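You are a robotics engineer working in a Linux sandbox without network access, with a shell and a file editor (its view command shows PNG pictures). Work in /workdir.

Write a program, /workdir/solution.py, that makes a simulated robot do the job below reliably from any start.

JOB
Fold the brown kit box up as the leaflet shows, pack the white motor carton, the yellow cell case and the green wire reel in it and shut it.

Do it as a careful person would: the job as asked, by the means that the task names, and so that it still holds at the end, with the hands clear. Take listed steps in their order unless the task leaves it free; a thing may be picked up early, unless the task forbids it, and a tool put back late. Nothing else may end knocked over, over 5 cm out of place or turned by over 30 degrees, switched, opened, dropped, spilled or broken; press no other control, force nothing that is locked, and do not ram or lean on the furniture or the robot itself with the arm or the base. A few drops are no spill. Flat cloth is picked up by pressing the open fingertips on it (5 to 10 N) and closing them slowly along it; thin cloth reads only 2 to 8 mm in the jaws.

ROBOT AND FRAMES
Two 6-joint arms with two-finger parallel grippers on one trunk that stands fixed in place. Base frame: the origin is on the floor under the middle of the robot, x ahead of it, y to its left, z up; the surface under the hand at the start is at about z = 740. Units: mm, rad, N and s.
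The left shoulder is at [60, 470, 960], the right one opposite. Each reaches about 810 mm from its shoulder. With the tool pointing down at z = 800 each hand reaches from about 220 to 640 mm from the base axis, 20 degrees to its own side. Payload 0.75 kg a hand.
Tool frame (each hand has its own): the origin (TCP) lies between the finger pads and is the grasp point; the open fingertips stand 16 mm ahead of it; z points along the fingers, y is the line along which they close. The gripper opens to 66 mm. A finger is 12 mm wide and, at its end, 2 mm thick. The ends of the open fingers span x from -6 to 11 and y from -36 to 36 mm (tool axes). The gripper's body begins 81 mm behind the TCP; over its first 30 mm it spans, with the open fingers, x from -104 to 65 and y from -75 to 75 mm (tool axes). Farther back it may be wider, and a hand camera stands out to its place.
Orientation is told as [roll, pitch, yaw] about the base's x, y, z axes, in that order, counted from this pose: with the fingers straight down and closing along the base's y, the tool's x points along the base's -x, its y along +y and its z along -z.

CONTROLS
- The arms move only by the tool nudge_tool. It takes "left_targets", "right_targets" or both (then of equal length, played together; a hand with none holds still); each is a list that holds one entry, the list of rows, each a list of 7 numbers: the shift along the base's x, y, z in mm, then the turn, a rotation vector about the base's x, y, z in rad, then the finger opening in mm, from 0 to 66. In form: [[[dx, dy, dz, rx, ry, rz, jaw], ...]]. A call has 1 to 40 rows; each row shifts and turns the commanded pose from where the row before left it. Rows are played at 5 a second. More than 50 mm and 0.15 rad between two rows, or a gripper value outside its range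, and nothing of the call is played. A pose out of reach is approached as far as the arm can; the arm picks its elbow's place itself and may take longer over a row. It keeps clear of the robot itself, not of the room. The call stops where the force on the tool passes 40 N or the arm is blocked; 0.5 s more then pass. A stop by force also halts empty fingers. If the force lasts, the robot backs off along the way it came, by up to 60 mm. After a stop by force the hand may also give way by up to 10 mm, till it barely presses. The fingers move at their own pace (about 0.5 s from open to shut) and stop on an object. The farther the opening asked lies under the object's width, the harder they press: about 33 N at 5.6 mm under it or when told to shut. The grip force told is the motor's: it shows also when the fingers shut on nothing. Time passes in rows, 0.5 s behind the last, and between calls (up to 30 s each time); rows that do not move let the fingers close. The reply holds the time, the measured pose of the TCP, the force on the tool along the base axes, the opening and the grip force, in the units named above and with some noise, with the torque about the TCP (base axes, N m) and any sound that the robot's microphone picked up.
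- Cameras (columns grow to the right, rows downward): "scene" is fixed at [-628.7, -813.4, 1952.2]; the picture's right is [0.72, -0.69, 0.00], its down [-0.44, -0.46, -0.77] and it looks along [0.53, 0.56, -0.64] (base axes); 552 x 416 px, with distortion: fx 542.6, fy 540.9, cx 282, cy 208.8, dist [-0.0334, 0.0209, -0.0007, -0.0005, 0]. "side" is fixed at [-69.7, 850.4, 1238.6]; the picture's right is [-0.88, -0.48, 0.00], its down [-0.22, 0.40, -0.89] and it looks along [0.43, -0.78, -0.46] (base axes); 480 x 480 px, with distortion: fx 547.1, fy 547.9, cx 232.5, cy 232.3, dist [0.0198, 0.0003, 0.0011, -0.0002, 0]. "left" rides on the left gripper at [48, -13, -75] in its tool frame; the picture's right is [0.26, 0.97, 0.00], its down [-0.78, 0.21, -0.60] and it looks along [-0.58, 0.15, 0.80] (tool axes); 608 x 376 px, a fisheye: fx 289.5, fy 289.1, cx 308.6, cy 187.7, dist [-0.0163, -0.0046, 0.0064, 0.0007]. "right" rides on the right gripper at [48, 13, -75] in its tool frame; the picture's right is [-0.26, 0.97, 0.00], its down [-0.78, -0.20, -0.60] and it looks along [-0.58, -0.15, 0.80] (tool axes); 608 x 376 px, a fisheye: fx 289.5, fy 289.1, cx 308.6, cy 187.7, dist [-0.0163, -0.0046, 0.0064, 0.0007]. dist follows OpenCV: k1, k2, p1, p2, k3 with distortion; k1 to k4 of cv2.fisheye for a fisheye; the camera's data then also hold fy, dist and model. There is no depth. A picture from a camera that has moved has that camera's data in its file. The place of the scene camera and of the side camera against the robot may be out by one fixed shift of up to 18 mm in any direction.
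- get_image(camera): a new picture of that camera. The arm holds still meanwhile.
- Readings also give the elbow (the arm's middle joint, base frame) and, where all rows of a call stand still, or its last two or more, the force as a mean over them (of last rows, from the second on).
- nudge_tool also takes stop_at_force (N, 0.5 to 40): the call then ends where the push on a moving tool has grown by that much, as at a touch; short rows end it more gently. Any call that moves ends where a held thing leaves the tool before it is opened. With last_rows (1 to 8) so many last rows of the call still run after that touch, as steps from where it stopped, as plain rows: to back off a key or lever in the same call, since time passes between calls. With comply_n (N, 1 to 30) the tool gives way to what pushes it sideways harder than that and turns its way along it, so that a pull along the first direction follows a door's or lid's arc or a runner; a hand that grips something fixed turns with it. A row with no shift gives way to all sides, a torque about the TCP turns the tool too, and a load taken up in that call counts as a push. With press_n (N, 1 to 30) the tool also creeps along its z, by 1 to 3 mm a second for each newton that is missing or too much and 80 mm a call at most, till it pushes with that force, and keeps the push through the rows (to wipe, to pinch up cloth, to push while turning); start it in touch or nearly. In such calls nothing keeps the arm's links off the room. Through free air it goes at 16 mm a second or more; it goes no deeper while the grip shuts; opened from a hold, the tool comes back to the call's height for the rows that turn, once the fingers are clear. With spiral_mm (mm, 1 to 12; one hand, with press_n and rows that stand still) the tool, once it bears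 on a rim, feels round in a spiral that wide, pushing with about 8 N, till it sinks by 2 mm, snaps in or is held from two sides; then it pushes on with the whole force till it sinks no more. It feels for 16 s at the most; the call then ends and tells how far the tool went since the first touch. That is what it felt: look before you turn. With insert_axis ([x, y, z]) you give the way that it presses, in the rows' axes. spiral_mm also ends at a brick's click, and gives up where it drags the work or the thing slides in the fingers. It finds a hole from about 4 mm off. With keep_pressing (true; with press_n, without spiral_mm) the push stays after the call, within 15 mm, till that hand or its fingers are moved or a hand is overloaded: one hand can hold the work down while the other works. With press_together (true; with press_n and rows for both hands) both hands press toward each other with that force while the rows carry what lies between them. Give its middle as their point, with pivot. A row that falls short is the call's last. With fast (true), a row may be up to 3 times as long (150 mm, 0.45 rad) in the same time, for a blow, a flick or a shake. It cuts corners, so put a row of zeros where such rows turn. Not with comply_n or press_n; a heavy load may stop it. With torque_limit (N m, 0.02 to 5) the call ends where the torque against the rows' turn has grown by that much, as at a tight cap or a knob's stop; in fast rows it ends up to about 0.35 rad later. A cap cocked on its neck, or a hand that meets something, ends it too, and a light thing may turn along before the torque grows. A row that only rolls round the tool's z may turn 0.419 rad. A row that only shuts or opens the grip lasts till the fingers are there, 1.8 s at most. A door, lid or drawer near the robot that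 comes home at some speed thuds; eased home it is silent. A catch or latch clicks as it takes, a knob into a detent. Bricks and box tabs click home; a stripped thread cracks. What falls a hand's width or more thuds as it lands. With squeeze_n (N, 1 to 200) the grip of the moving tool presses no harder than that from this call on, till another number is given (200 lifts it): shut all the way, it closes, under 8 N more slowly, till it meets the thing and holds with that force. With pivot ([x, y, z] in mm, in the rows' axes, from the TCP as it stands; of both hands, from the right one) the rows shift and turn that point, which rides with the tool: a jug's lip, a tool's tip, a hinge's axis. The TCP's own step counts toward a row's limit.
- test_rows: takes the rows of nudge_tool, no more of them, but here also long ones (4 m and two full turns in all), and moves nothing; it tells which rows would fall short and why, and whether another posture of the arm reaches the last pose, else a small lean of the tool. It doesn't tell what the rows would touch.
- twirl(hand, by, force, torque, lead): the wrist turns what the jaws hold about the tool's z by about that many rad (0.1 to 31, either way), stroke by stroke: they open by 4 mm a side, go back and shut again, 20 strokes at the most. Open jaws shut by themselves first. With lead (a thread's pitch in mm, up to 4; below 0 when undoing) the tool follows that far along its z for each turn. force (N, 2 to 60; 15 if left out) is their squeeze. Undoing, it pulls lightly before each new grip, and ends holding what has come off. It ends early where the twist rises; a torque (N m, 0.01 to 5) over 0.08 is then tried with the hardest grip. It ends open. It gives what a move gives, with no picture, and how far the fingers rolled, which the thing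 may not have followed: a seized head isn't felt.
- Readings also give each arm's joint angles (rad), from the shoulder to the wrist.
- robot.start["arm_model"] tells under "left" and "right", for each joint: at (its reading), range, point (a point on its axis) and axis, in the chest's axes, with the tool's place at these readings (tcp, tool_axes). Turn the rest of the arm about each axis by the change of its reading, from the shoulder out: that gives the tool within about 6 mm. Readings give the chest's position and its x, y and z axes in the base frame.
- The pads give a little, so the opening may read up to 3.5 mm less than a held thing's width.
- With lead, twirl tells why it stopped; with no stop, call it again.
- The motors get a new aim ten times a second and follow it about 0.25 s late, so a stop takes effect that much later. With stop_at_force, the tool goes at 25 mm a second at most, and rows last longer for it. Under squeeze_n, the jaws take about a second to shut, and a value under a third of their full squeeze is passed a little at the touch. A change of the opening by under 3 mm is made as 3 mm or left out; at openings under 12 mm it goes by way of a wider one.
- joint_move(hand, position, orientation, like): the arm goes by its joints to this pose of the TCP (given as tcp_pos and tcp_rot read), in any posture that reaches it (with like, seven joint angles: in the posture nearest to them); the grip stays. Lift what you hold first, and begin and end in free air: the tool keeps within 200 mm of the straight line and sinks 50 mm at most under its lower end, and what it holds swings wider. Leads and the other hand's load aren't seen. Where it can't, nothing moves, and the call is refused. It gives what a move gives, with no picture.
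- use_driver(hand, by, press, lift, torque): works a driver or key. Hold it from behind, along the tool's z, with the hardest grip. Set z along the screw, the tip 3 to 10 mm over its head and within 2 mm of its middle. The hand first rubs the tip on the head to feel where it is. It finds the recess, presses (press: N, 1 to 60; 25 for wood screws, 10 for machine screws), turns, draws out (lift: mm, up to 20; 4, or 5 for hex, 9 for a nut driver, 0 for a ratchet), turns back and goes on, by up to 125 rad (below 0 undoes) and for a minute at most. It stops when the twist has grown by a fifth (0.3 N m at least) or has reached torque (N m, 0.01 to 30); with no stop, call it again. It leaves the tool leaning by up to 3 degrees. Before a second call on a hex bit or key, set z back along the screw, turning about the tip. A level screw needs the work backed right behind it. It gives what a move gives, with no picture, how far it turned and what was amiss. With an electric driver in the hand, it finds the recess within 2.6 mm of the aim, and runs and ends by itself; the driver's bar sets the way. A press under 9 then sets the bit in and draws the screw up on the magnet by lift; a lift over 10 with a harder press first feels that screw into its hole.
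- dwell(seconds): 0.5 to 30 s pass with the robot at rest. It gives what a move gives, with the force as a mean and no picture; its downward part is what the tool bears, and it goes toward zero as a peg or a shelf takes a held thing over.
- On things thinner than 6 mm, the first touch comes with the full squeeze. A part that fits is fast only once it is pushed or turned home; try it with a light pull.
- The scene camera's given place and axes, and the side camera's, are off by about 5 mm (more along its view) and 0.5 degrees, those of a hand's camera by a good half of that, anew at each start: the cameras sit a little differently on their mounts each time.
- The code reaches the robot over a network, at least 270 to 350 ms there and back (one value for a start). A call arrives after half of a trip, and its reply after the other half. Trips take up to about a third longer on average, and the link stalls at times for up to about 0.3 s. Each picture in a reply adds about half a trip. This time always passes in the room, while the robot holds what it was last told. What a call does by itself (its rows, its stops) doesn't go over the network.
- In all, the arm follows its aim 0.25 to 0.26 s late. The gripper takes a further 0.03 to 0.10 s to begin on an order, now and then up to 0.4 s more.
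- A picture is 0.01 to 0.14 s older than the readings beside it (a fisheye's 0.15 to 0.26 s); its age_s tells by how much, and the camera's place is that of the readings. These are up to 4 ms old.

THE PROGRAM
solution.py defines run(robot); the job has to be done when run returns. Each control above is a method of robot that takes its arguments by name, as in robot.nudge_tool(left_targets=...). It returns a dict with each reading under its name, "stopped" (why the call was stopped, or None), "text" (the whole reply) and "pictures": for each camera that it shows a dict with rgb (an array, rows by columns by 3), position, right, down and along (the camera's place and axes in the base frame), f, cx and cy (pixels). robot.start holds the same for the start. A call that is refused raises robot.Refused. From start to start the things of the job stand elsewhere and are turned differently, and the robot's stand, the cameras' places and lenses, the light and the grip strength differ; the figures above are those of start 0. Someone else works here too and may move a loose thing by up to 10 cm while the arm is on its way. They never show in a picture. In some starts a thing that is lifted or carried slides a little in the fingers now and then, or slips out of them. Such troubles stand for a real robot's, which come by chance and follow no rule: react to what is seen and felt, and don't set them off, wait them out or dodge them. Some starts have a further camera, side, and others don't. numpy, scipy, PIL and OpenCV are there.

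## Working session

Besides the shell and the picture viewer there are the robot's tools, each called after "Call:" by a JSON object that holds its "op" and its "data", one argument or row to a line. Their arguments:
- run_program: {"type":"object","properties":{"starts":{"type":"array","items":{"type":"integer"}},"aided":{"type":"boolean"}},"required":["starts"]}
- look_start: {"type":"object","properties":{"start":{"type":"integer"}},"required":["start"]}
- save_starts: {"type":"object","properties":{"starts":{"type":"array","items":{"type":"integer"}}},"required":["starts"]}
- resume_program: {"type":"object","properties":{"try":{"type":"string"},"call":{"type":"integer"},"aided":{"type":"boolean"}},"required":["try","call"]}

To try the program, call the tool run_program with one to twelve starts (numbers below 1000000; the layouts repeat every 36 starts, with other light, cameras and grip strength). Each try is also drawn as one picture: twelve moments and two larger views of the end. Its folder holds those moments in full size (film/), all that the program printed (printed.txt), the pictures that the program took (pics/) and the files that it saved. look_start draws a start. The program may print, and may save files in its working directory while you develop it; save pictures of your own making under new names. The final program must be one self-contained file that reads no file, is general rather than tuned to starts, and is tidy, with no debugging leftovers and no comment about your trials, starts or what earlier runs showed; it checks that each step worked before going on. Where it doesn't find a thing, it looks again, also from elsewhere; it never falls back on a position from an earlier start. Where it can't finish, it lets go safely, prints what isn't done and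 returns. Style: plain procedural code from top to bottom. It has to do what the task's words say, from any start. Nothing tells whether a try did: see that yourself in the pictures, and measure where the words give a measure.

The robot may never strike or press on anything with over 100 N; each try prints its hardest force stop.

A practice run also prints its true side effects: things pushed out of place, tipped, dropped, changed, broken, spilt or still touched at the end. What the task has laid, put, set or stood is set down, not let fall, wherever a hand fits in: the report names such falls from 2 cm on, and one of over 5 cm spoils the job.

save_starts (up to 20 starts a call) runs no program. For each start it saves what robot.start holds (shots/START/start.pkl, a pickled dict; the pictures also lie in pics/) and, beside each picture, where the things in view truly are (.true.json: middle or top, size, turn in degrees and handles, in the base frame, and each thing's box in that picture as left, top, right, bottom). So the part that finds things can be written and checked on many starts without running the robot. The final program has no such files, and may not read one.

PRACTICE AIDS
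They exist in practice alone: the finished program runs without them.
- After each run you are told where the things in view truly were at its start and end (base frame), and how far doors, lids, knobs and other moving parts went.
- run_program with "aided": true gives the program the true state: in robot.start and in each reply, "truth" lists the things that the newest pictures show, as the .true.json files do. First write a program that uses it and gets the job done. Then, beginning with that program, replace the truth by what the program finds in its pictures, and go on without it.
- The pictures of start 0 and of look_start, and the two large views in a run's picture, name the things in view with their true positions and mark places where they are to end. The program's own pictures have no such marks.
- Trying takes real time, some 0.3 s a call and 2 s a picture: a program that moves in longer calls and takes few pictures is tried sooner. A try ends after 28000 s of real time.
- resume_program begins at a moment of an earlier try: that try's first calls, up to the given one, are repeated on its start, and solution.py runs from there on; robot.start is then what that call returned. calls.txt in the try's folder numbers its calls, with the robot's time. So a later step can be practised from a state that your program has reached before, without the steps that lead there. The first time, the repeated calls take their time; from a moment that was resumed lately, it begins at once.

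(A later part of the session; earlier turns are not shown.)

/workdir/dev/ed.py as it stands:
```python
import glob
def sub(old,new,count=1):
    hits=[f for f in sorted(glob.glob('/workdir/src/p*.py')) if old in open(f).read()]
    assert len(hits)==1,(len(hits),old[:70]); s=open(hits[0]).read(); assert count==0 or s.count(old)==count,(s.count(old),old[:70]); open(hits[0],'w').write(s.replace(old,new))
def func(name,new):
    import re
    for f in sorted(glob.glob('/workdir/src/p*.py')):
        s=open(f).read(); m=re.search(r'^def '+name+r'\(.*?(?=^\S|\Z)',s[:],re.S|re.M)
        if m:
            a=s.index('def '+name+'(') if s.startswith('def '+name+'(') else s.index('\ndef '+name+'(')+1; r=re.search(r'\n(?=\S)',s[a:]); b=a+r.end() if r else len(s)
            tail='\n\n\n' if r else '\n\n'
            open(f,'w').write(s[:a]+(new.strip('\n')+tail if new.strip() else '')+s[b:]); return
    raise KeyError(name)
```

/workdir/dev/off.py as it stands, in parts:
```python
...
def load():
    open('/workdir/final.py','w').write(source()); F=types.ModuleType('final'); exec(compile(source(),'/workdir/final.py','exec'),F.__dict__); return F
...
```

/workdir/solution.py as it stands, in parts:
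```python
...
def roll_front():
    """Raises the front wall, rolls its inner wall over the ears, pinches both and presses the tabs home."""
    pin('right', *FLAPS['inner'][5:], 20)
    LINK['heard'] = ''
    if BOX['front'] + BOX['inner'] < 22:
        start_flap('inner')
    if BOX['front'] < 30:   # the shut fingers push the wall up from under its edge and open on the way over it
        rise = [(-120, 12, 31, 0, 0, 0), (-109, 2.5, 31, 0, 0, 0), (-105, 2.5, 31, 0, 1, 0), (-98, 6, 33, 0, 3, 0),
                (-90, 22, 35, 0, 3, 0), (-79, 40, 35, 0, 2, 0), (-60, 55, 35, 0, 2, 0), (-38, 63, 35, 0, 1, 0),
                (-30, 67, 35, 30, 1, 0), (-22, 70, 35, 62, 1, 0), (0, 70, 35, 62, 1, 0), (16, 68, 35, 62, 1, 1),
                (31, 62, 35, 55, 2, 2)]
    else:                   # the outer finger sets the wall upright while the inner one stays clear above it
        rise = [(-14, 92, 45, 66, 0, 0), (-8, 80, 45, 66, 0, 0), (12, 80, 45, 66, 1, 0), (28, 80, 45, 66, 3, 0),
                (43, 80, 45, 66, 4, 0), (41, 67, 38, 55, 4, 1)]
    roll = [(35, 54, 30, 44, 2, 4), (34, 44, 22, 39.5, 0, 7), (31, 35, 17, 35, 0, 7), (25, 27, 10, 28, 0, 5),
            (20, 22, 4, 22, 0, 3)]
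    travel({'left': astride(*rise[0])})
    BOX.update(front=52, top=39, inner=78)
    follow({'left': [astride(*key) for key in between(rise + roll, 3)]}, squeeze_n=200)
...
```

```bash
cd /workdir; cat src/p5_look.py src/p8_run.py
```

```text
# ---------------------------------------------------------------- looking

def both_pictures(spots, toward, tilt, distance):
    travel({hand: watching(hand, spots[hand], toward * SIDE[hand], tilt, distance) for hand in SIDE})
    return [take_picture(hand) for hand in SIDE]


def survey():
    """Finds the flat blank on the table, roughly, looking again from elsewhere if need be."""
    views = []
    for x, y, tilt in ((370, 170, 0), (430, 120, 10), (360, 260, -6)):
        views += map(filtered, both_pictures({hand: (x, y * SIDE[hand]) for hand in SIDE}, 0, tilt, 390))
        for guess in blank_guesses(views):
            fits = [blank_in_view(view, guess) for view in views[-2:]]
            box, _, found, _ = max(fits, key=lambda fit: fit[2] / (fit[3] + 20))
            if any(fit[2] > 0.84 * fit[3] + 5 for fit in fits):
                BOX.clear()
                BOX.update(dict.fromkeys(list(PANELS)[1:], 0.0), x=box['x'], y=box['y'], yaw=box['yaw'])
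                return views
    raise Trouble('the flat box was not found')


def fingertip_pixels(view, calibration):
    """Where the outer corners of the open fingertips show, if the camera sits on its mount as the calibration says."""
    place, axes = nominal_mount(view['hand'])
    on_mount = {**view, 'eye': place + calibration[6:9], 'axes': rotation(calibration[9:]) @ axes}
    return project(on_mount, np.array([[7.3, 34.1, 16.1], [7.3, -34.1, 16.1]]))


def fingertips_seen(view):
    """The same corners in the part of the picture that has always been dark."""
    dark, usual = np.argwhere(ARM[view['hand']]['brightest'] < -0.9)[:, ::-1], fingertip_pixels(view, np.zeros(12))
    corners = []
    for corner, opposite in (usual, usual[::-1]):
        near = dark[np.linalg.norm(dark - corner, axis=1) < 45]
        out = near @ unit(unit(opposite - corner) - [0, 0.8])
        corners.append(near[out > out.max() - 1].mean(0))
    return np.array(corners)


def apparent_pose(view, calibration, place):
    """The pose in which a view, placed as it is, shows the blank, if this calibration and place are the true ones."""
    eye, axes = camera_pose(view['hand'], view['q'], calibration)
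    error = view['axes'] @ axes.T
    middle = view['eye'] + error @ (np.r_[place[:2], TABLE + 1.5] - eye) - [0, 0, TABLE + 1.5]
    return np.r_[middle, Rotation.from_matrix(error @ turn('z', place[2])).as_euler('XYZ', degrees=True)]


def solve_calibration(views):
    """Fits both arms' joint offsets, their cameras' mounts and the blank's place; tells how well each view agrees."""
    sightings = []
    for view in views:
        box, information, found, count = blank_in_view(filtered(view), BOX)
        if found > 0.82 * count + 5:
            spread = np.linalg.inv(information + np.eye(6) * 1e-4) * 2 + np.diag([0.5, 0.5, 0.5, 0.1, 0.1, 0.1]) ** 2
            pose = np.array([box[name] for name in ('x', 'y', 'z', 'roll', 'pitch', 'yaw')])
            sightings.append((view, pose, np.linalg.inv(np.linalg.cholesky(spread))))
    usual = np.tile([0.03] * 3 + [0.05] * 3 + [2.5] * 3 + [0.005] * 3, 2)
    fingers = {view['hand']: (view, fingertips_seen(view)) for view in views[:2]}

    def misfits(numbers):
        arms = dict(zip(SIDE, (numbers[:24] * usual).reshape(2, 12)))
        errors = [apparent_pose(view, arms[view['hand']], numbers[24:]) - pose for view, pose, _ in sightings]
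        tips = [(fingertip_pixels(view, arms[hand]) - seen).ravel() / 0.2 for hand, (view, seen) in fingers.items()]
        return np.concatenate([numbers[:24], *tips] + [weigh @ np.r_[error[:5], wrapped(error[5])]
                                                       for error, (_, _, weigh) in zip(errors, sightings)])

    result = least_squares(misfits, np.r_[np.zeros(24), BOX['x'], BOX['y'], BOX['yaw']], loss='soft_l1', f_scale=2)
    BOX.update(zip(('x', 'y', 'yaw'), result.x[24:]))
    for hand, calibration in zip(SIDE, (result.x[:24] * usual).reshape(2, 12)):
        ARM[hand]['calibration'] = calibration
    for view in views:
        view['eye'], view['axes'] = camera_pose(view['hand'], view['q'], ARM[view['hand']]['calibration'])
    return [(view['hand'], np.sqrt(np.mean(error ** 2)))
            for (view, _, _), error in zip(sightings, result.fun[32:].reshape(-1, 6))]


def calibrate():
    """Looks at the flat blank in many postures to learn where the fingertips truly are. Returns the views."""
    postures = ((0, -22, 0, 250), (-45, 0, 0, 300), (-90, 32, 0, 270), (-100, 0, 0, 220), (-90, 25, -90, 250),
                (0, 15, 0, 210), (-90, 25, 90, 250), (50, -15, 0, 260), (100, 0, 0, 230), (70, 25, 0, 260))
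    for _ in range(3):
        views = survey()
        if abs(wrapped(BOX['yaw'])) < 90:
            take_over(-LINK['mirror'])
            views = survey()
        ends = {'left': world([0, -20, 0]), 'right': world([0, 190, 0])}
        for hand, s in SIDE.items():
            travel({OTHER[hand]: watching(OTHER[hand], (420, -400 * s), 0, 10, 330)})
            views.append(take_picture(OTHER[hand]))
            spot = np.clip(ends[hand][0], 370, 470), s * np.clip(s * ends[hand][1], 40, 220)
            for toward, tilt, roll, distance in postures:
                pose = watching(hand, spot, toward * s, tilt, distance, roll * s)
                if comfortable(hand, *pose[:2]) and pose[0][0] > 285:
                    travel({hand: pose})
                    views.append(take_picture(hand))
        solve_calibration(views)
        agreeing = [hand for hand, misfit in solve_calibration(views) if misfit < 2.5]
        if min(agreeing.count(hand) for hand in SIDE) >= 6:
            LINK['seen'] = dict(BOX)
            return views
    raise Trouble('the cameras could not be calibrated on the flat box')


def post(hand, toward=90, x=410):
    """Where a hand waits, out of the other's way and with the box in view."""
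    return watching(hand, (x, 10 + 140 * SIDE[hand]), -toward * SIDE[hand], 18, 400)


def poses_between(start, goal, step=6):
    """The box's places along a slide to the goal."""
    shift = {'x': goal['x'] - start['x'], 'y': goal['y'] - start['y'], 'yaw': wrapped(goal['yaw'] - start['yaw'])}
    count = int((np.hypot(shift['x'], shift['y']) + 2 * abs(shift['yaw'])) / step) + 1
    return [{key: start[key] + k * shift[key] for key in shift} for k in np.linspace(0, 1, count + 1)[1:]]


def match_score(views, box, name):
    """How well the edges of a panel and of those that hang on it show.

    Flat edges count less, as shadows look like them; so does a closed front wall, which the bare ears resemble.
    A side or ear near the angle that it was bent to has a head start, since the table's edge may pass for its edge.
    """
    family, score = [name], 12 * (('side' in name or 'ear' in name) and abs(box[name] - BOX[name]) < 12)
    for other, panel in PANELS.items():
        family += [other] * (panel[0] in family)
    own = np.isin(MARK_PANEL, [list(PANELS).index(member) for member in family])
    for view in views:
        search = edge_search(view, box, 1.5)
        matches = search['match'].max(1).clip(0, 1.4 - 0.4 * search['flat']) - 0.55
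        score += matches @ (own[search['keep']] * np.minimum(search['facing'] / 0.25, 1) ** 2)
    return score * (0.4 if name == 'front' and box[name] > 80 else 1)


def likely_folds(views, box, name):
    """How a crease may stand; the front wall's three creases go together, as do back wall, lid and wings."""
    if name == 'front':
        names = 'front', 'top', 'inner'
        keys = [(0, 0, 0), (0, 1, 15), (15, 15, 40), (44, 52, 58), (52, 38, 78), (90, 86, 94)]
    elif name == 'back':
        names = 'back', 'lid', 'wing+', 'wing-'
        sprung = {(min(box['wing+'], most), min(box['wing-'], most)) for most in (25, 180)}
        keys = [(*key, *wings) for key in ((0, 0), (18, 8), (33, 12), (41, 16), (45, 28), (48, 40), (65, 42))
                for wings in sprung] + [(90, lid, 88, 88) for lid in (56, 71, 80, 90) if LINK['packed']]
    else:
        return [{**box, name: angle} for angle in np.arange(-48.0 if 'ear' in name else 0.0, 97, 3)]
    guesses = [{**box, **dict(zip(names, key))} for key in keys]
    if name == 'back':      # a lid that stands elsewhere than thought draws the whole box aside
        guesses = [fit_box(views, guess, {'x': 10, 'y': 10}, (14, 7))[0] for guess in guesses]
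    return [fit_box(views, guess, dict.fromkeys(names, 4), (10, 6, 3))[0] for guess in guesses]


def locate(views):
    """The box where it should be, else on its way there, else anywhere near; and the share of its edges that show."""
    steps = sorted(np.mgrid[-100:101:50, -100:101:50, -22:23:22].reshape(3, -1).T, key=np.linalg.norm)
    around = [{key: BOX[key] + change for key, change in zip(('x', 'y', 'yaw'), step)} for step in steps]
    best = BOX, 0
    for place in around[:1] + poses_between(BOX, LINK['seen'], 30) + around[1:]:
        box, _, found, count = fit_box(views, {**BOX, **place}, {'x': 20, 'y': 20, 'yaw': 6}, (24, 12, 6, 3))
        best = max(best, (box, found / (count + 10)), key=lambda fit: fit[1])
        if best[1] > 0.83:
            break
    return best


def look(*changed):
    """Sees the box from both sides and updates its place and its creases; the named creases may stand anyhow."""
    further = [(90, 290)] if 'flap' in changed else []  # the raised lid's flap stands close to the robot
    for stands in ([(45,), *further, (90,)] if changed else [(90,)], [(20,), (60,), *further, (90,)]):
        views = []
        for stand in stands:
            travel({hand: post(hand, *stand) for hand in SIDE})
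            views += [filtered(take_picture(hand)) for hand in SIDE]
        box = locate(views)[0]
        for name in changed:
            box = max(likely_folds(views, box, name), key=lambda guess: match_score(views, guess, name))
        creases = [name for name in list(PANELS)[1:] if box[name] != BOX[name] or name in (*changed, 'back')]
        spread = {'x': 10, 'y': 10, 'yaw': 3, **{name: 2 for name in creases if abs(box[name]) > 20}}
        box, _, found, count = fit_box(views, box, spread, (6, 3))
        if found > 0.75 * count:
            LINK['seen'] = dict(box)
            BOX.update(box)
            return
    raise Trouble('the box is not to be seen')


def glance(hand):
    """Corrects the box's place from where this hand stands."""
    box, _, found, count = fit_box([filtered(take_picture(hand))], BOX, {'x': 6, 'y': 6, 'yaw': 1}, (16, 8, 4, 3))
    if found < 0.7 * count:
        raise Trouble('the box is not where it was')
    BOX.update(box)


# ---------------------------------------------------------------- the job

def let_go():
    """Puts back what a hand carries, opens the fingers a little and lifts both hands clear."""
    for hand in SIDE:
        load, ARM[hand]['load'] = ARM[hand]['load'], None
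        try:
            if load:
                travel({hand: (*load, 0)}, TABLE + 74)
            if aim(hand)[0][2] < TABLE + 220:
                lift(hand, 70, min(66, gap(hand) + 12))
        except Trouble as why:
            print(f'letting go with the {real(hand)} hand: {why}')


def work(what, done, step, changed=(), tries=3):
    """Does a step, with a fresh look after each go, until the pictures show that it has worked."""
    for attempt in range(tries):
        if done():
            return
        try:
            step(attempt)
        except Trouble as why:
            print(f'{what}: {why}')
            let_go()
        look(*changed)
    if not done():
        raise Trouble(f'{what} did not work')


def bring_to(place, within=10):
    """Slides the box to a place, where it lies within the hands' reach and clear of the robot's stand."""
    slide, changed = (slide_tray, ['back']) if BOX['back'] > 28 else (drag_blank, [])
    try:
        work('sliding the box into place', lambda: lies_at(place, within), lambda _: slide(place), changed, 6)
    except Trouble:
        if not lies_at(place, 16):
            raise


def fold(place, what, done, step, changed, tries=4):
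    """Like work, with the box brought to the place before each go."""
    work(what, done, lambda attempt: bring_to(place, 7 if attempt else 10) or step(attempt), changed, tries)


def fold_flap(place, name, angle, least):
    """Folds a flap so that it stays near the angle, and goes on till it is seen to stand over the least."""
    def step(attempt):
        if attempt and name[-1] == '+' and BOX[name] < 20:  # the table's edge may have been in a finger's way
            bring_to({**place, 'x': place['x'] + 20 * (BOX['x'] < place['x'] + 10)}, 8)
        else:
            bring_to(place, 7 if attempt else 10)
        bend_flap(name, overbend(angle + 3 * (BOX[name] > 0.8 * least)), attempt)

    ears = [ear for ear in PANELS if PANELS[ear][0] == name]
    work(f'folding the {name} panel', lambda: BOX[name] > least, step, [name] + ears, 12)


def fold_tray():
    """Side walls up, ears in, and the front wall rolled over its ears and locked."""
    for name in ('side+', 'side-'):
        fold_flap(WORK, name, 89, 84)
    for name in ('front ear+', 'front ear-', 'back ear+', 'back ear-'):
        fold(FRONT_WORK, f'folding the {name} panel', lambda: BOX[name] > 78,
             lambda attempt: fold_ear(name, 155 + 4 * attempt), [name])
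    fold(FRONT_WORK, 'rolling the front wall', lambda: BOX['front'] > 80 and BOX['top'] + BOX['inner'] > 165,
         lambda _: roll_front(), ['front'], 6)


def fold_lid():
    """Raises the lid, folds its wings and flap in and turns the tray round for packing."""
    def wing(name, grip):
        fold(LID_WORK, f'folding the {name} panel', lambda: BOX[name] > 66,
             lambda attempt: fold_wing(name, grip, 130 + 2 * attempt), ['back', name])

    fold(WORK, 'raising the lid', lambda: BOX['back'] > 28, lambda _: raise_lid(), ['back'])
    wing('wing+', (135, 32))
    fold(LID_WORK, 'folding the flap', lambda: BOX['flap'] > 86,
         lambda attempt: fold_lid_flap(max(10 - 3 * attempt, 1)), ['back', 'flap'])
    wing('wing-', (96, 64))     # the hand has to pass below the folded flap
    bring_to(TRAY)


def shut():
    """Lowers the lid with its wings inside, tucks the flap in and presses it shut."""
    def step(attempt):
        LINK['pressed'] = False
        if BOX['back'] > 80 and BOX['lid'] > 84:
            LINK['pressed'] = press_shut()
        elif BOX['back'] > 80 and BOX['lid'] > 60:
            tuck_flap()
        elif BOX['back'] > 80:
            BOX.update(back=48, lid=40)
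        else:
            bring_to({**TRAY, 'x': TRAY['x'] + 8 * min(attempt, 2)}, 7)   # the stand may have been in a hand's way
            lower_lid()

    def is_shut():
        """The lid lay low under the finger, it has stayed down, and it hides every item."""
        return LINK['pressed'] and BOX['back'] > 80 and BOX['lid'] >= 86 and len(unpacked()) == len(ITEMS)

    work('shutting the lid', is_shut, step, ['back'], 9)
    travel({'left': post('left')})


def run(robot):
    LINK.update(robot=robot, reply=robot.start, heard='', packed=False, pressed=False)
    take_over(1)
    try:
        clear_the_way(calibrate())
        fold_tray()
        fold_lid()
        pack()
        shut()
        print('The box is folded, packed and shut.')
    except Trouble as why:
        let_go()
        print(f'Not done: {why}.')
```

```bash
cd /workdir; ls -t dev | head -60 | tr '\n' ' '; echo; cat dev/mkres.sh dev/l.sh; cat dev/harness.py
```

```text
lb3.py mkres.sh dry3.py x23.py __pycache__ dry2.py dry.py lb.py harness.py lb2.py src_ctx22 resume_wrapper_445.py ws.py solution_resume_backup.py x20.py src_good121 src_ctx19 fl_eval.py mk_flaps.py s.sh src_ctx18 src_ctx17 it.py fr.py N src_ctx16 mock.py src_ctx15 rf.py wrapper.py e1.py e2.py reach.py fpred.py crop.py sf2.py src_ctx14 trim6.py trim5.py trim4.py trim3.py trim2.py trim.py evb.py src_ctx13 pins3.py pins2.py fk3.py fk2.py x13.py ll.sh fk1.py src_ctx12 looks.py t.py ev.py ev.sh cache.py sf.py pinsearch.py 
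# sh dev/mkres.sh RUN CALL names 'code'
cat > /workdir/solution.py <<F
import sys; sys.path.insert(0,'/workdir/dev')
import harness
harness.angles=lambda b,t=None:' '.join(f"{n}={b[n]:.0f}"+(f"/{t[n]:.0f}" if t else '') for n in '$3'.split(','))
def run(robot): harness.go(robot,'',('$1',$2),lambda: harness.ex('''
$4
'''))
F
# log of a run without free moves: sh dev/l.sh RUN|- [regex] [lo hi]
python - "$@" <<'P'
import sys,glob,re
d=sorted(glob.glob('/workdir/runs/*'))[-1] if sys.argv[1]=='-' else glob.glob("/workdir/runs/*"+sys.argv[1].replace("/","_start")+("" if "/" in sys.argv[1] else "_*"))[0]
pat=sys.argv[2] if len(sys.argv)>2 else '.'; lo=int(sys.argv[3]) if len(sys.argv)>3 else 0; hi=int(sys.argv[4]) if len(sys.argv)>4 else 99999; print('==',d[14:])
for l in open(d+'/log.txt'):
    w=l.split()
    if not w or not re.search(pat,l) or (w[0].isdigit() and (not lo<=int(w[0])<=hi or (w[1]=='go' and 'go' not in pat and 'stopped' not in l and 'REFUSED' not in l))): continue
    print(re.sub(r'\.0\b','',l.rstrip()).replace('the force on the tool passed its limit','force')[:int(__import__("os").environ.get("W",230))])
P
"""dev wrapper round the final program: logging, truth, resume. MODE: 'truth' replaces what look() finds."""
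import sys,pickle,glob,copy,time,traceback; sys.path.insert(0,'/workdir/dev')
import numpy as np, cv2, off, boxm
F=off.load(); H=dict(n=0,rec=[],true=None,items={},pics=0); T0=time.time()
NAMES={'wire reel':'green wire reel','motor carton':'white motor carton','cell case':'yellow cell case'}
OLD={n:n.replace('front ear','fear').replace('back ear','bear') for n in list(F.PANELS)[1:]}
def log(*a):
    with open('log.txt','a') as f: print(*a,file=f)
def f1(v,n=1): return '['+' '.join(f'{a:.{n}f}' for a in v)+']'
def state(): return copy.deepcopy(dict(ARM={h:{k:v for k,v in a.items() if k!='brightest'} for h,a in F.ARM.items()},BOX=F.BOX,ITEM=F.ITEM,mirror=F.LINK['mirror'],true=H['true'],items=H['items'],off=H.get('off'),seen=F.LINK.get('seen')))
def true_box():
    b=H['true']; m=F.LINK['mirror']
    if not b: return None
    sw=lambda n:n if m>0 or n[-1] not in'+-' else n[:-1]+('-' if n[-1]=='+' else '+')
    return dict(x=b['x'],y=b['y']*m,yaw=np.degrees(b['yaw']) if m>0 else 180-np.degrees(b['yaw']),**{n:np.degrees(b.get(OLD[sw(n)],0)) for n in OLD})
def true_item(n):
    t=H['items'].get(n); m=F.LINK['mirror']; return t and np.array([t['centre'][0],t['centre'][1]*m,t['yaw']*m,t['centre'][2],t['tilt']])
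def fresh(n): return OLD[n if F.LINK['mirror']>0 or n[-1] not in'+-' else n[:-1]+('-' if n[-1]=='+' else '+')] in H['fresh']
def take_truth(r):
    if 'truth' in r:
        T={t['name']:t for t in r['truth']}; H['true']=boxm.box_from_truth(T,H['true']); H['T']=T; H.setdefault('fresh',set()).update(k for k,v in boxm.TN.items() if 'brown kit box '+v in T)
        H['items'].update({n:T[m] for n,m in NAMES.items() if m in T})
def where():
    f=[x for x in traceback.extract_stack() if x.filename.endswith('final.py') and x.name not in('call','follow','travel','lift','work','take_picture','both_pictures','<lambda>','<listcomp>','both')]
    return (f[-1].name+':'+str(f[-1].lineno)) if f else '-'
class Proxy:
    def __init__(s,robot): s.r=robot; s.start=robot.start; s.Refused=robot.Refused
    def nudge_tool(s,**kw):
        k=H.get('split'); keys=[a for a in kw if a.endswith('_targets')]; n=len(kw[keys[0]][0])
        if not k or any(x.name in('travel','pin','lift') for x in traceback.extract_stack()[-5:]): return s.one(**kw)
        text=''
        for i in range(0,n,k):
            r=s.one(**{**kw,**{a:[kw[a][0][i:i+k]] for a in keys}}); text+=r['text']; s.get_image(H.get('cam','scene')); t=true_box(); log('      row',min(i+k,n),f1([t['x'],t['y'],t['yaw']%360]),angles(t))
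            if r['stopped']: break
        return {**r,'text':text}
    def one(s,**kw):
        try: r=s.r.nudge_tool(**kw)
        except s.Refused as e: H['n']+=1; log(H['n'],where(),'REFUSED',str(e)[:200]); raise
        H['n']+=1; F.LINK['reply']=r; out=[]; tb=true_box() if 0 else F.BOX; B=F.turn('z',tb.get('yaw',0))
        for h in F.SIDE:
            if F.real(h)+'_targets' in kw:
                p,R=F.tip_pose(h,F.joints(h)); a,Ra=F.aim(h); f=np.array(r[F.real(h)+'_force'])*[1,F.LINK['mirror'],1]
                out.append(f"{h[0]} {f1(F.local(p) if F.BOX else p)} d{f1((p-a)@B)} r{f1(np.degrees(F.rotvec(R@Ra.T))@B)} F{f1(f@B,0)} g{F.gap(h)}")
        extra=[l for l in r['text'].split('\n') if l and not l.startswith(('t:','left_','right_','chest','left joints','right joints','stop'))]
        free=any(x.name=='travel' for x in traceback.extract_stack()[-6:])
        log(H['n'],('go ' if free else '')+where(),' | '.join(out),(r['stopped'] or '')[:90],extra or '')
        H['rec'].append(dict(kind='move',n=H['n'],free=free,at=where(),r={k:v for k,v in r.items() if k not in('pictures','truth')},hands=[h for h in F.SIDE if F.real(h)+'_targets' in kw],st=state())); return r
    def test_rows(s,**kw):
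        r=s.r.test_rows(**kw); H['n']+=1
        if r.get('heard'): log(H['n'],'HEARD in test',r['heard'])
        if 'fall short' in r['text']: log(H['n'],where(),'TEST',r['text'][:300])
        elif not H.get('shown'): H['shown']=1; log('test says',r['text'][:300])
        return r
    def dwell(s,**kw): H['n']+=1; return s.r.dwell(**kw)
    def get_image(s,camera):
        r=s.r.get_image(camera=camera); H['n']+=1; take_truth(r); p=dict(r['pictures'][camera]); p['rgb']=cv2.imencode('.png',p['rgb'])[1]
        H['rec'].append(dict(kind='pic',n=H['n'],cam=camera,at=where(),pic=p,st=state(),box=true_box(),items={n:true_item(n) for n in NAMES})); return r
def angles(b,t=None): return ' '.join(f"{OLD[n]}={b[n]:.0f}"+(f"/{t[n]:.0f}"+'?'*(not fresh(n)) if t else '') for n in OLD if abs(b[n])>3 or t and abs(t[n])>3)
def checkpoint():
    H['rec'].append(dict(kind='mark',n=H['n'],st=state(),bright={h:F.ARM[h]['brightest'] for h in F.SIDE} if not any(x['kind']=='mark' for x in H['rec']) else None,r={k:v for k,v in F.LINK['reply'].items() if k not in('pictures','truth')}))
def install(mode):
    look0,cal0,solve0,find0=F.look,F.calibrate,F.solve_calibration,F.find_item
    def look(*c):
        before=dict(F.BOX); seen=dict(F.LINK['seen']); H['fresh']=set(); v=look0(*c); t=true_box(); b=F.BOX
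        H['rec'].append(dict(kind='look',n=H['n'],before=before,after=dict(b),changed=c,true=t,fresh=[n for n in OLD if fresh(n)],seen=seen))
        if t:
            log(H['n'],'LOOK',c,f1([t['x'],t['y'],t['yaw']%360]),'err',f1([b['x']-t['x'],b['y']-t['y'],F.wrapped(b['yaw']-t['yaw'])]),angles(b,t))
            if 'truth' in mode:
                o=H.get('off',np.zeros(2)); e=np.array([b['x']-t['x'],b['y']-t['y']])-o; b.update({n:t[n] for n in OLD if fresh(n)})
                if np.abs(e).max()>5 or abs(F.wrapped(b['yaw']-t['yaw']))>2: log('   LOOK pose replaced'); b.update(x=t['x']+o[0],y=t['y']+o[1],yaw=t['yaw'])
                F.LINK['seen']=dict(b)
        else: log(H['n'],'LOOK',c,f1([b['x'],b['y'],b['yaw']%360]),angles(b))
        checkpoint(); return v
    def solve(views):
        r=solve0(views); t=true_box(); b=F.BOX
        log(H['n'],'CAL',len(views),' '.join(f'{h[0]}{m:.1f}' for h,m in r),'err',t and f1([b['x']-t['x'],b['y']-t['y'],F.wrapped(b['yaw']-t['yaw'])]))
        if t: H['off']=np.array([b['x']-t['x'],b['y']-t['y']])
        for h in F.SIDE: c=F.ARM[h]['calibration']; log('   ',h,f1(c[:6]*1000),f1(c[6:9]),f1(c[9:]*1000))
        return r
    def find(view,name,*a):
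        p,s=find0(view,name,*a); t=true_item(name)
        if a: log(H['n'],'ITEM',name,f1(p),f'{s:.2f}','true',t is not None and f1(t))
        return p,s
    def glance(h):
        b0=dict(F.BOX)
        try: glance0(h)
        finally:
            t=true_box(); b=F.BOX; o=H.get('off',np.zeros(2))
            log(H['n'],'GLANCE',h,'moved',f1([b[k]-b0[k] for k in('x','y','yaw')]),'err',t and f1([b['x']-t['x']-o[0],b['y']-t['y']-o[1],F.wrapped(b['yaw']-t['yaw'])]))
    glance0=F.glance; F.glance=glance
    F.look,F.solve_calibration,F.find_item=look,solve,find
def go(robot,mode='',run=None,then=None):
    """run: folder number to resume from (at the robot's current call); then: what to do instead of F.run"""
    install(mode); P=Proxy(robot); take_truth(robot.start)
    try:
        if robot.start['t']>0 and run:
            rec=pickle.load(open(glob.glob(f"/workdir/runs/{run[0]}_start{__import__(chr(111)+chr(115)).getcwd().split(chr(116))[-1]}/rec.pkl")[0],'rb')); marks=[x for x in rec if x['kind']=='mark']; x=[x for x in marks if x['n']==run[1]][-1]; st=x['st']
            F.LINK.update(robot=P,reply=x['r'],heard='',packed=False,pressed=False,mirror=st['mirror']); F.ARM.update(st['ARM']); F.BOX.update(st['BOX']); F.ITEM.update(st['ITEM']); H.update(n=run[1],true=st['true'],items=st['items'],off=st['off']); F.LINK['seen']=st['seen']
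            for h in F.SIDE: F.ARM[h]['brightest']=marks[0]['bright'][h]
            checkpoint(); then()
        elif then: F.LINK.update(robot=P,reply=robot.start,heard='',packed=False,pressed=False); F.take_over(1); then()
        else: F.run(P)
    except F.Trouble as e: log('TROUBLE',e); print('trouble',e)
    except Exception: log(traceback.format_exc()); raise
    finally: log('wall',round(time.time()-T0),'t',F.LINK['reply']['t']); pickle.dump(H['rec'],open('rec.pkl','wb'))
def T(tag,names=('front','top','inner','front ear+','front ear-'),cam='scene'):
    F.LINK['robot'].get_image(cam); t=true_box(); log('   T',tag,f1([t['x'],t['y'],t['yaw']%360]),' '.join(f'{t[n]:.0f}' for n in names))
def ex(code): F.__dict__.update(T=T,H=H,log=log,checkpoint=checkpoint,f1=f1,true_box=true_box); exec(compile(code,'final.py','exec'),F.__dict__)
```

```bash
cd /workdir; W=170 sh dev/l.sh 138/28 "row|LOOK" | awk 'NR%1==0' | head -90; W=200 sh dev/l.sh 132/28 "LOOK|roll_front|pinch_wall|start_flap" 360 470 | head -40
```

```text
== 138_start28
test says every row is in reach
      row 2 [428.8 46.3 181.4] front=-0 top=1 inner=11
      row 4 [428.8 46.3 181.4] front=-0 top=1 inner=11
      row 6 [428.8 46.3 181.4] front=-0 top=1 inner=11
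      row 8 [429.1 46.1 181.3] front=-0 top=1 inner=12
      row 10 [429.6 45.6 181] front=-0 top=5 inner=20
      row 12 [429.8 45.4 180.8] front=0 top=11 inner=28
      row 14 [429.8 45.4 180.8] front=5 top=14 inner=31
      row 16 [429.8 45.4 180.8] front=10 top=15 inner=41
      row 18 [429.8 45.4 180.8] front=16 top=15 inner=48
      row 20 [429.8 45.4 180.8] front=20 top=14 inner=59
      row 22 [429.8 45.4 180.8] front=27 top=14 inner=66
      row 24 [429.8 45.4 180.8] front=31 top=14 inner=69
      row 26 [429.8 45.3 180.8] front=36 top=12 inner=72
      row 28 [429.8 45.4 180.8] front=41 top=11 inner=76
      row 30 [429.8 45.3 180.8] front=52 top=11 inner=77
== 132_start28
368 LOOK ('back ear-',) [429 47.4 181.5] err [-0.3 -7.1 -0.8] side+=92/89 fear+=90/88 bear+=90/88 side-=92/92? fear-=91/89 bear-=89/0?
379 start_flap:945 l [0.9 -161.7 3.2] d[0.9 0.3 -0.3] r[0.3 -0.5 0.2] F[5 -15 6] g63.8
381 start_flap:950 l [0.5 -160.5 17.3] d[0.5 -4.2 -4] r[0.4 -1.1 1.2] F[6 -23 14] g50.2
383 start_flap:956 l [1.3 -172.4 30.6] d[1.3 -0.8 -1.1] r[-0.3 -0.2 -0.3] F[-3 2 -4] g66
387 roll_front:1088 l [-43.6 -76.5 38] d[1.4 -0.8 -2.9] r[-0.6 -0.2 -0.6] F[7 -7 3] g41.5
389 roll_front:1088 l [-43.7 -82.8 18.7] d[1.3 -0.3 -2.5] r[-0.4 -0.1 -0.2] F[6 -6 2] g21.5
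391 pinch_wall:1038 l [-43.6 -86.3 18.6] d[1.4 1.8 -1.4] r[0.2 0 -0.5] F[-8 9 -4] g1.8
393 roll_front:1090 r [0 24.9 77.6] d[-0.3 -0.8 -0.4] r[-0 0.1 -0.5] F[1 0 -4] g0
405 LOOK ('front',) [430.5 47.7 181] err [-0.5 -6.7 -0.8] front=1/4 top=26/1 inner=29/74 side+=92/89 fear+=90/88 bear+=90/88 side-=92/92? fear-=91/90 bear-=89/89?
413 roll_front:1088 l [-42.5 -74.8 36.6] d[2.5 0.9 -4.3] r[-0.5 -0.1 -0.5] F[7 -5 2] g41.2
415 roll_front:1088 l [-43.9 -82.2 18.8] d[1.1 0.2 -2.4] r[-0.2 -0.1 -0.1] F[7 -5 1] g21.5
417 pinch_wall:1038 l [-44.1 -87.6 18.3] d[0.9 0.5 -1.7] r[-0.1 -0.3 -0.2] F[-8 8 -3] g1.8
419 roll_front:1090 r [1 24.2 78.4] d[1 -0.8 0.4] r[-0.2 -0.1 -0.2] F[-0 0 -4] g0
431 LOOK ('front',) [430.6 47.7 181] err [-0 -7 -0.9] front=2/4 top=19/1 inner=35/75 side+=92/89 fear+=90/88 bear+=90/88 side-=92/92? fear-=91/90 bear-=89/89?
439 roll_front:1088 l [-42.6 -76.1 36.5] d[2.4 -0.4 -4.4] r[-0.3 -0.2 -0.7] F[8 -6 3] g44
441 roll_front:1088 l [-44.8 -84.2 18.8] d[0.2 -1.7 -2.4] r[-0.1 -0 -0.2] F[8 -8 3] g22
443 pinch_wall:1038 l [-44.7 -88.4 18.3] d[0.3 -0.3 -1.7] r[0.1 -0.3 -0.3] F[-7 7 -5] g1.8
445 roll_front:1090 r [1.7 24.5 78.2] d[1.7 -0.5 0.2] r[-0.1 -0.5 0] F[0 -0 -5] g0
457 LOOK ('front',) [431.4 48.3 180.9] err [-0.3 -7.5 -0.8] front=6/4 top=25/-2 inner=4/58 side+=92/89 fear+=90/88 bear+=90/88 side-=92/92? fear-=91/90 bear-=89/89?
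468 start_flap:945 l [6.5 -149.1 3.1] d[6.5 13 -0.4] r[1.1 -0.3 -0.4] F[4 -3 2] g62
470 start_flap:950 l [8 -143.2 14.8] d[8 13.1 -6.5] r[2.3 -0.4 0.1] F[2 -8 7] g45.2
```

```bash
cd /workdir; cat > /tmp/e.py <<'E'
from ed import *
sub("""                (-90, 22, 35, 0, 3, 0), (-79, 40, 35, 0, 2, 0), (-60, 55, 35, 0, 2, 0), (-38, 63, 35, 0, 1, 0),
                (-30, 67, 35, 30, 1, 0), (-22, 70, 35, 62, 1, 0), (0, 70, 35, 62, 1, 0), (16, 68, 35, 62, 1, 1),
""","""                (-86, 14, 35, 0, 3, 0), (-74, 26, 35, 0, 3, 0), (-59, 42, 35, 0, 3, 0), (-41, 56, 35, 0, 2, 0),
                (-31, 63, 35, 30, 1, 0), (-22, 67, 35, 62, 1, 0), (0, 69, 35, 62, 1, 0), (16, 68, 35, 62, 1, 1),
""")
sub("""the shut fingers push the wall up from under its edge and open on the way over it""","""the shut fingers lift the wall from well under its edge and open on the way over it""")
E
cd dev; PYTHONPATH=. python /tmp/e.py; python -c "import off; off.load()"; cd ..
sh dev/mkres.sh 132 368 front,top,inner "
pw=pinch_wall
def pinch_wall(z):
    T('before pinch'); pw(z)
fold(FRONT_WORK, 'rolling the front wall', lambda: BOX['front'] > 80 and BOX['top'] + BOX['inner'] > 165, lambda _: roll_front(), ['front'], 1)
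"; cat solution.py
```

```text
import sys; sys.path.insert(0,'/workdir/dev')
import harness
harness.angles=lambda b,t=None:' '.join(f"{n}={b[n]:.0f}"+(f"/{t[n]:.0f}" if t else '') for n in 'front,top,inner'.split(','))
def run(robot): harness.go(robot,'',('132',368),lambda: harness.ex('''

pw=pinch_wall
def pinch_wall(z):
    T('before pinch'); pw(z)
fold(FRONT_WORK, 'rolling the front wall', lambda: BOX['front'] > 80 and BOX['top'] + BOX['inner'] > 165, lambda _: roll_front(), ['front'], 1)

'''))
```

Call:
{"op": "resume_program", "data": {
  "try": "132_start28",
  "call": 368,
  "aided": true
}}

```text
start 28: the program ran to its end; ended at 779 s after 58 calls; force stops 0; side effects: none; picture: runs/139_start28/film.png
truly, at the start (base frame, mm): brown kit box middle [487.0, 108.0, 741.0], turned -174.0 degrees; white motor carton middle [480.0, 397.0, 755.0], turned 179.0 degrees; brown kit box inside top [487.0, 106.0, 743.0], turned -174.0 degrees; yellow cell case middle [549.0, -291.0, 751.0], turned 93.0 degrees; green wire reel middle [377.0, 510.0, 754.0], turned -12.0 degrees; brown kit box right back ear middle [387.0, -18.0, 741.0], turned to 0.0 degrees (shut 90.0, open 0.0); brown kit box right lid wing middle [408.0, -131.0, 741.0], turned to 0.0 degrees (shut 90.0, open 0.0); brown kit box right side middle [376.0, 97.0, 741.0], turned to 0.0 degrees (shut 90.0, open 0.0); brown kit box back wall middle [498.0, -8.0, 741.0], turned to -0.0 degrees (shut 90.0, open 0.0); brown kit box lid middle [509.0, -118.0, 741.0], turned to 0.0 degrees (shut 90.0, open 0.0); brown kit box inner wall middle [470.0, 279.0, 741.0], turned to 0.0 degrees (shut 90.0, open 0.0); brown kit box wall top middle [473.0, 252.0, 741.0], turned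 to -0.0 degrees (shut 90.0, open 0.0); brown kit box front wall middle [475.0, 224.0, 741.0], turned to -0.0 degrees (shut 90.0, open 0.0); brown kit box right front ear middle [365.0, 214.0, 741.0], turned to -0.0 degrees (shut 90.0, open 0.0); brown kit box left back ear middle [608.0, 4.0, 741.0], turned to 0.0 degrees (shut 90.0, open 0.0); brown kit box lid flap middle [519.0, -224.0, 741.0], turned to 0.0 degrees (shut 90.0, open 0.0)
truly, at the end (base frame, mm): brown kit box middle [435.0, 47.0, 742.0], turned -179.0 degrees; white motor carton middle [480.0, 397.0, 755.0], turned 179.0 degrees; brown kit box inside top [435.0, 46.0, 743.0], turned -179.0 degrees; yellow cell case middle [549.0, -379.0, 751.0], turned 0.0 degrees; green wire reel middle [377.0, 510.0, 754.0], turned -12.0 degrees; brown kit box lid flap middle [444.0, -286.0, 742.0], turned to 0.1 degrees (shut 90.0, open 0.0); brown kit box wall top middle [433.0, 136.0, 790.0], turned to 92.7 degrees (shut 90.0, open 0.0); brown kit box lid middle [441.0, -180.0, 741.0], turned to 0.0 degrees (shut 90.0, open 0.0); brown kit box right lid wing middle [340.0, -186.0, 742.0], turned to 0.1 degrees (shut 90.0, open 0.0); brown kit box front wall middle [433.0, 139.0, 766.0], turned to 89.4 degrees (shut 90.0, open 0.0); brown kit box right front ear middle [376.0, 134.0, 766.0], turned to 89.6 degrees (shut 90.0, open 0.0); brown kit box inner wall middle [433.0, 132.0, 766.0], turned to 86.5 degrees (shut 90.0, open 0.0); brown kit box left front ear middle [490.0, 137.0, 765.0], turned to 89.6 degrees (shut 90.0, open 0.0); brown kit box left lid wing middle [542.0, -180.0, 742.0], turned to 0.2 degrees (shut 90.0, open 0.0); brown kit box right back ear middle [379.0, -43.0, 766.0], turned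 to 88.0 degrees (shut 90.0, open 0.0); brown kit box back wall middle [438.0, -69.0, 742.0], turned to -0.1 degrees (shut 90.0, open 0.0)
truly, parts that move: brown kit box right back ear turns from 90 (shut) to 0 (open) degrees: 0 at the start, 0 to 88.1 on the way, 88 at the end; brown kit box right lid wing turns from 90 (shut) to 0 (open) degrees: 0 at the start, 0 to 0.1 on the way, 0.1 at the end; brown kit box right side turns from 90 (shut) to 0 (open) degrees: 0 at the start, 0 to 90.6 on the way, 90.6 at the end; brown kit box back wall turns from 90 (shut) to 0 (open) degrees: -0 at the start, -1.7 to 0.2 on the way, -0.1 at the end; brown kit box lid turns from 90 (shut) to 0 (open) degrees: 0 at the start, -0.7 to 0.1 on the way, 0 at the end; brown kit box inner wall turns from 90 (shut) to 0 (open) degrees: 0 at the start, 0 to 139.5 on the way, 86.5 at the end; brown kit box wall top turns from 90 (shut) to 0 (open) degrees: -0 at the start, -0 to 94 on the way, 92.7 at the end; brown kit box front wall turns from 90 (shut) to 0 (open) degrees: -0 at the start, -1 to 90.7 on the way, 89.4 at the end
```

```bash
cd /workdir; W=200 sh dev/l.sh 139/28 "." | head -40
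```

```text
== 139_start28
test says every row is in reach
372 pin:926 r [0.4 25.1 1.4] d[0.4 0.1 -1.6] r[0.3 0.8 0.7] F[-4 -4 18] g0
375 GLANCE left moved [0.3 0.8 -0] err [-0.5 0.9 -0.8]
379 start_flap:946 l [0.4 -162.1 2.8] d[0.4 -0.1 -0.7] r[0.3 -0.6 0.3] F[5 -15 6] g63.8
381 start_flap:951 l [0.7 -160.9 16.8] d[0.7 -4.6 -4.5] r[0.2 -0.9 1] F[5 -23 13] g50.2
383 start_flap:957 l [0.2 -171.3 31.1] d[0.2 0.2 -0.5] r[0.3 0 -0.2] F[-4 5 -4] g66
387 roll_front:1089 l [-43.7 -72.8 40.5] d[1.3 2.9 -0.4] r[-0.1 0.1 -0.6] F[7 -4 5] g41.8
389 roll_front:1089 l [-43.6 -77.7 23.3] d[1.4 4.7 2.1] r[0.7 0.4 -0.5] F[8 -5 4] g23.8
   T before pinch [431.7 43.9 179.9] 90 10 139 90 90
392 pinch_wall:1039 l [-42.8 -81.3 22.9] d[2.2 6.8 2.9] r[0.6 0.3 -0.8] F[-8 12 1] g13.2
394 roll_front:1091 r [0.1 23.7 77.9] d[-0.1 -2.1 -0.1] r[-0 -0 -0.2] F[-1 -1 -5] g0
396 roll_front:1099 l [-46.1 -87.4 22.9] d[-1.1 0.7 3.9] r[0.4 0.4 -0.4] F[6 -5 7] g9
400 press_tabs:1049 l [-46.6 -88 22.6] d[-1.6 0.1 3.6] r[0.4 0.3 -0.3] F[3 -4 8] g8.5 | r [65.9 -87.7 54] d[1.1 -0.3 -0.1] r[-0.1 -0.3 -0.3] F[-1 2 16] g0
402 press_tabs:1055 l [-47.4 -88.7 21.9] d[-2.4 -0.6 4.9] r[0.2 0.5 -0.3] F[-1 2 15] g8.8 | r [65.5 -88.1 52.5] d[0.7 -0.8 -0.5] r[-0.5 -0.5 -0.4] F[-0 4 28] g0
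404 press_tabs:1055 l [-46.2 -88.3 19.2] d[-1.2 -0.2 2.2] r[0.1 0.4 -0.4] F[-3 3 11] g9.2 | r [66.1 -86.8 50.5] d[1.3 0.6 -2.5] r[-0.1 -0.7 -0.6] F[2 10 27] g0
406 press_tabs:1055 l [-46.2 -88.3 17.6] d[-1.2 -0.2 0.6] r[0.2 0.4 -0] F[-3 3 10] g9.2 | r [65.7 -86.2 50.1] d[0.9 1.1 -3] r[-0.1 -1.1 -0.8] F[3 10 32] g0
408 press_tabs:1055 l [-46.1 -88.6 17.1] d[-1.1 -0.5 0.1] r[0.1 0.4 -0.1] F[-3 3 9] g9 | r [65.8 -86 49.5] d[1 1.3 -3.6] r[0 -1.2 -0.9] F[1 5 36] g0
410 press_tabs:1058 l [-48.2 -87.5 20.3] d[-3.2 0.6 3.3] r[0.3 0.5 -0.1] F[0 1 -4] g15.2 | r [66.4 -87.2 50] d[1.6 0.1 -3.1] r[-0.2 -1 -0.7] F[-1 0 20] g0
412 press_tabs:1060 r [66.4 -87.8 50.5] d[1.6 -0.5 -1.5] r[-0.3 -0.8 -1] F[-3 -5 31] g0
414 press_tabs:1064 l [-48.4 -87.4 20.8] d[-3.4 0.7 1.8] r[0.4 0.5 -0.1] F[-7 7 -4] g15.2 | r [66.3 -87.5 79] d[1.5 -0.2 -0.1] r[-0.1 0.2 0] F[-0 -0 -5] g0
416 roll_front:1104 l [-46.7 -87.2 84.8] d[-1.7 0.9 -0.2] r[0.3 -0 0] F[1 0 -4] g50
418 roll_front:1106 r [66.1 -89.1 138.5] d[1.3 -1.8 -0.6] r[-0.2 0.2 0.2] F[-1 -1 -5] g0
426 LOOK ('front',) [435.3 47.5 181.4] err [-0.2 -7 -0.8] front=92/89 top=87/93 inner=92/86
wall 46 t 777.4
```

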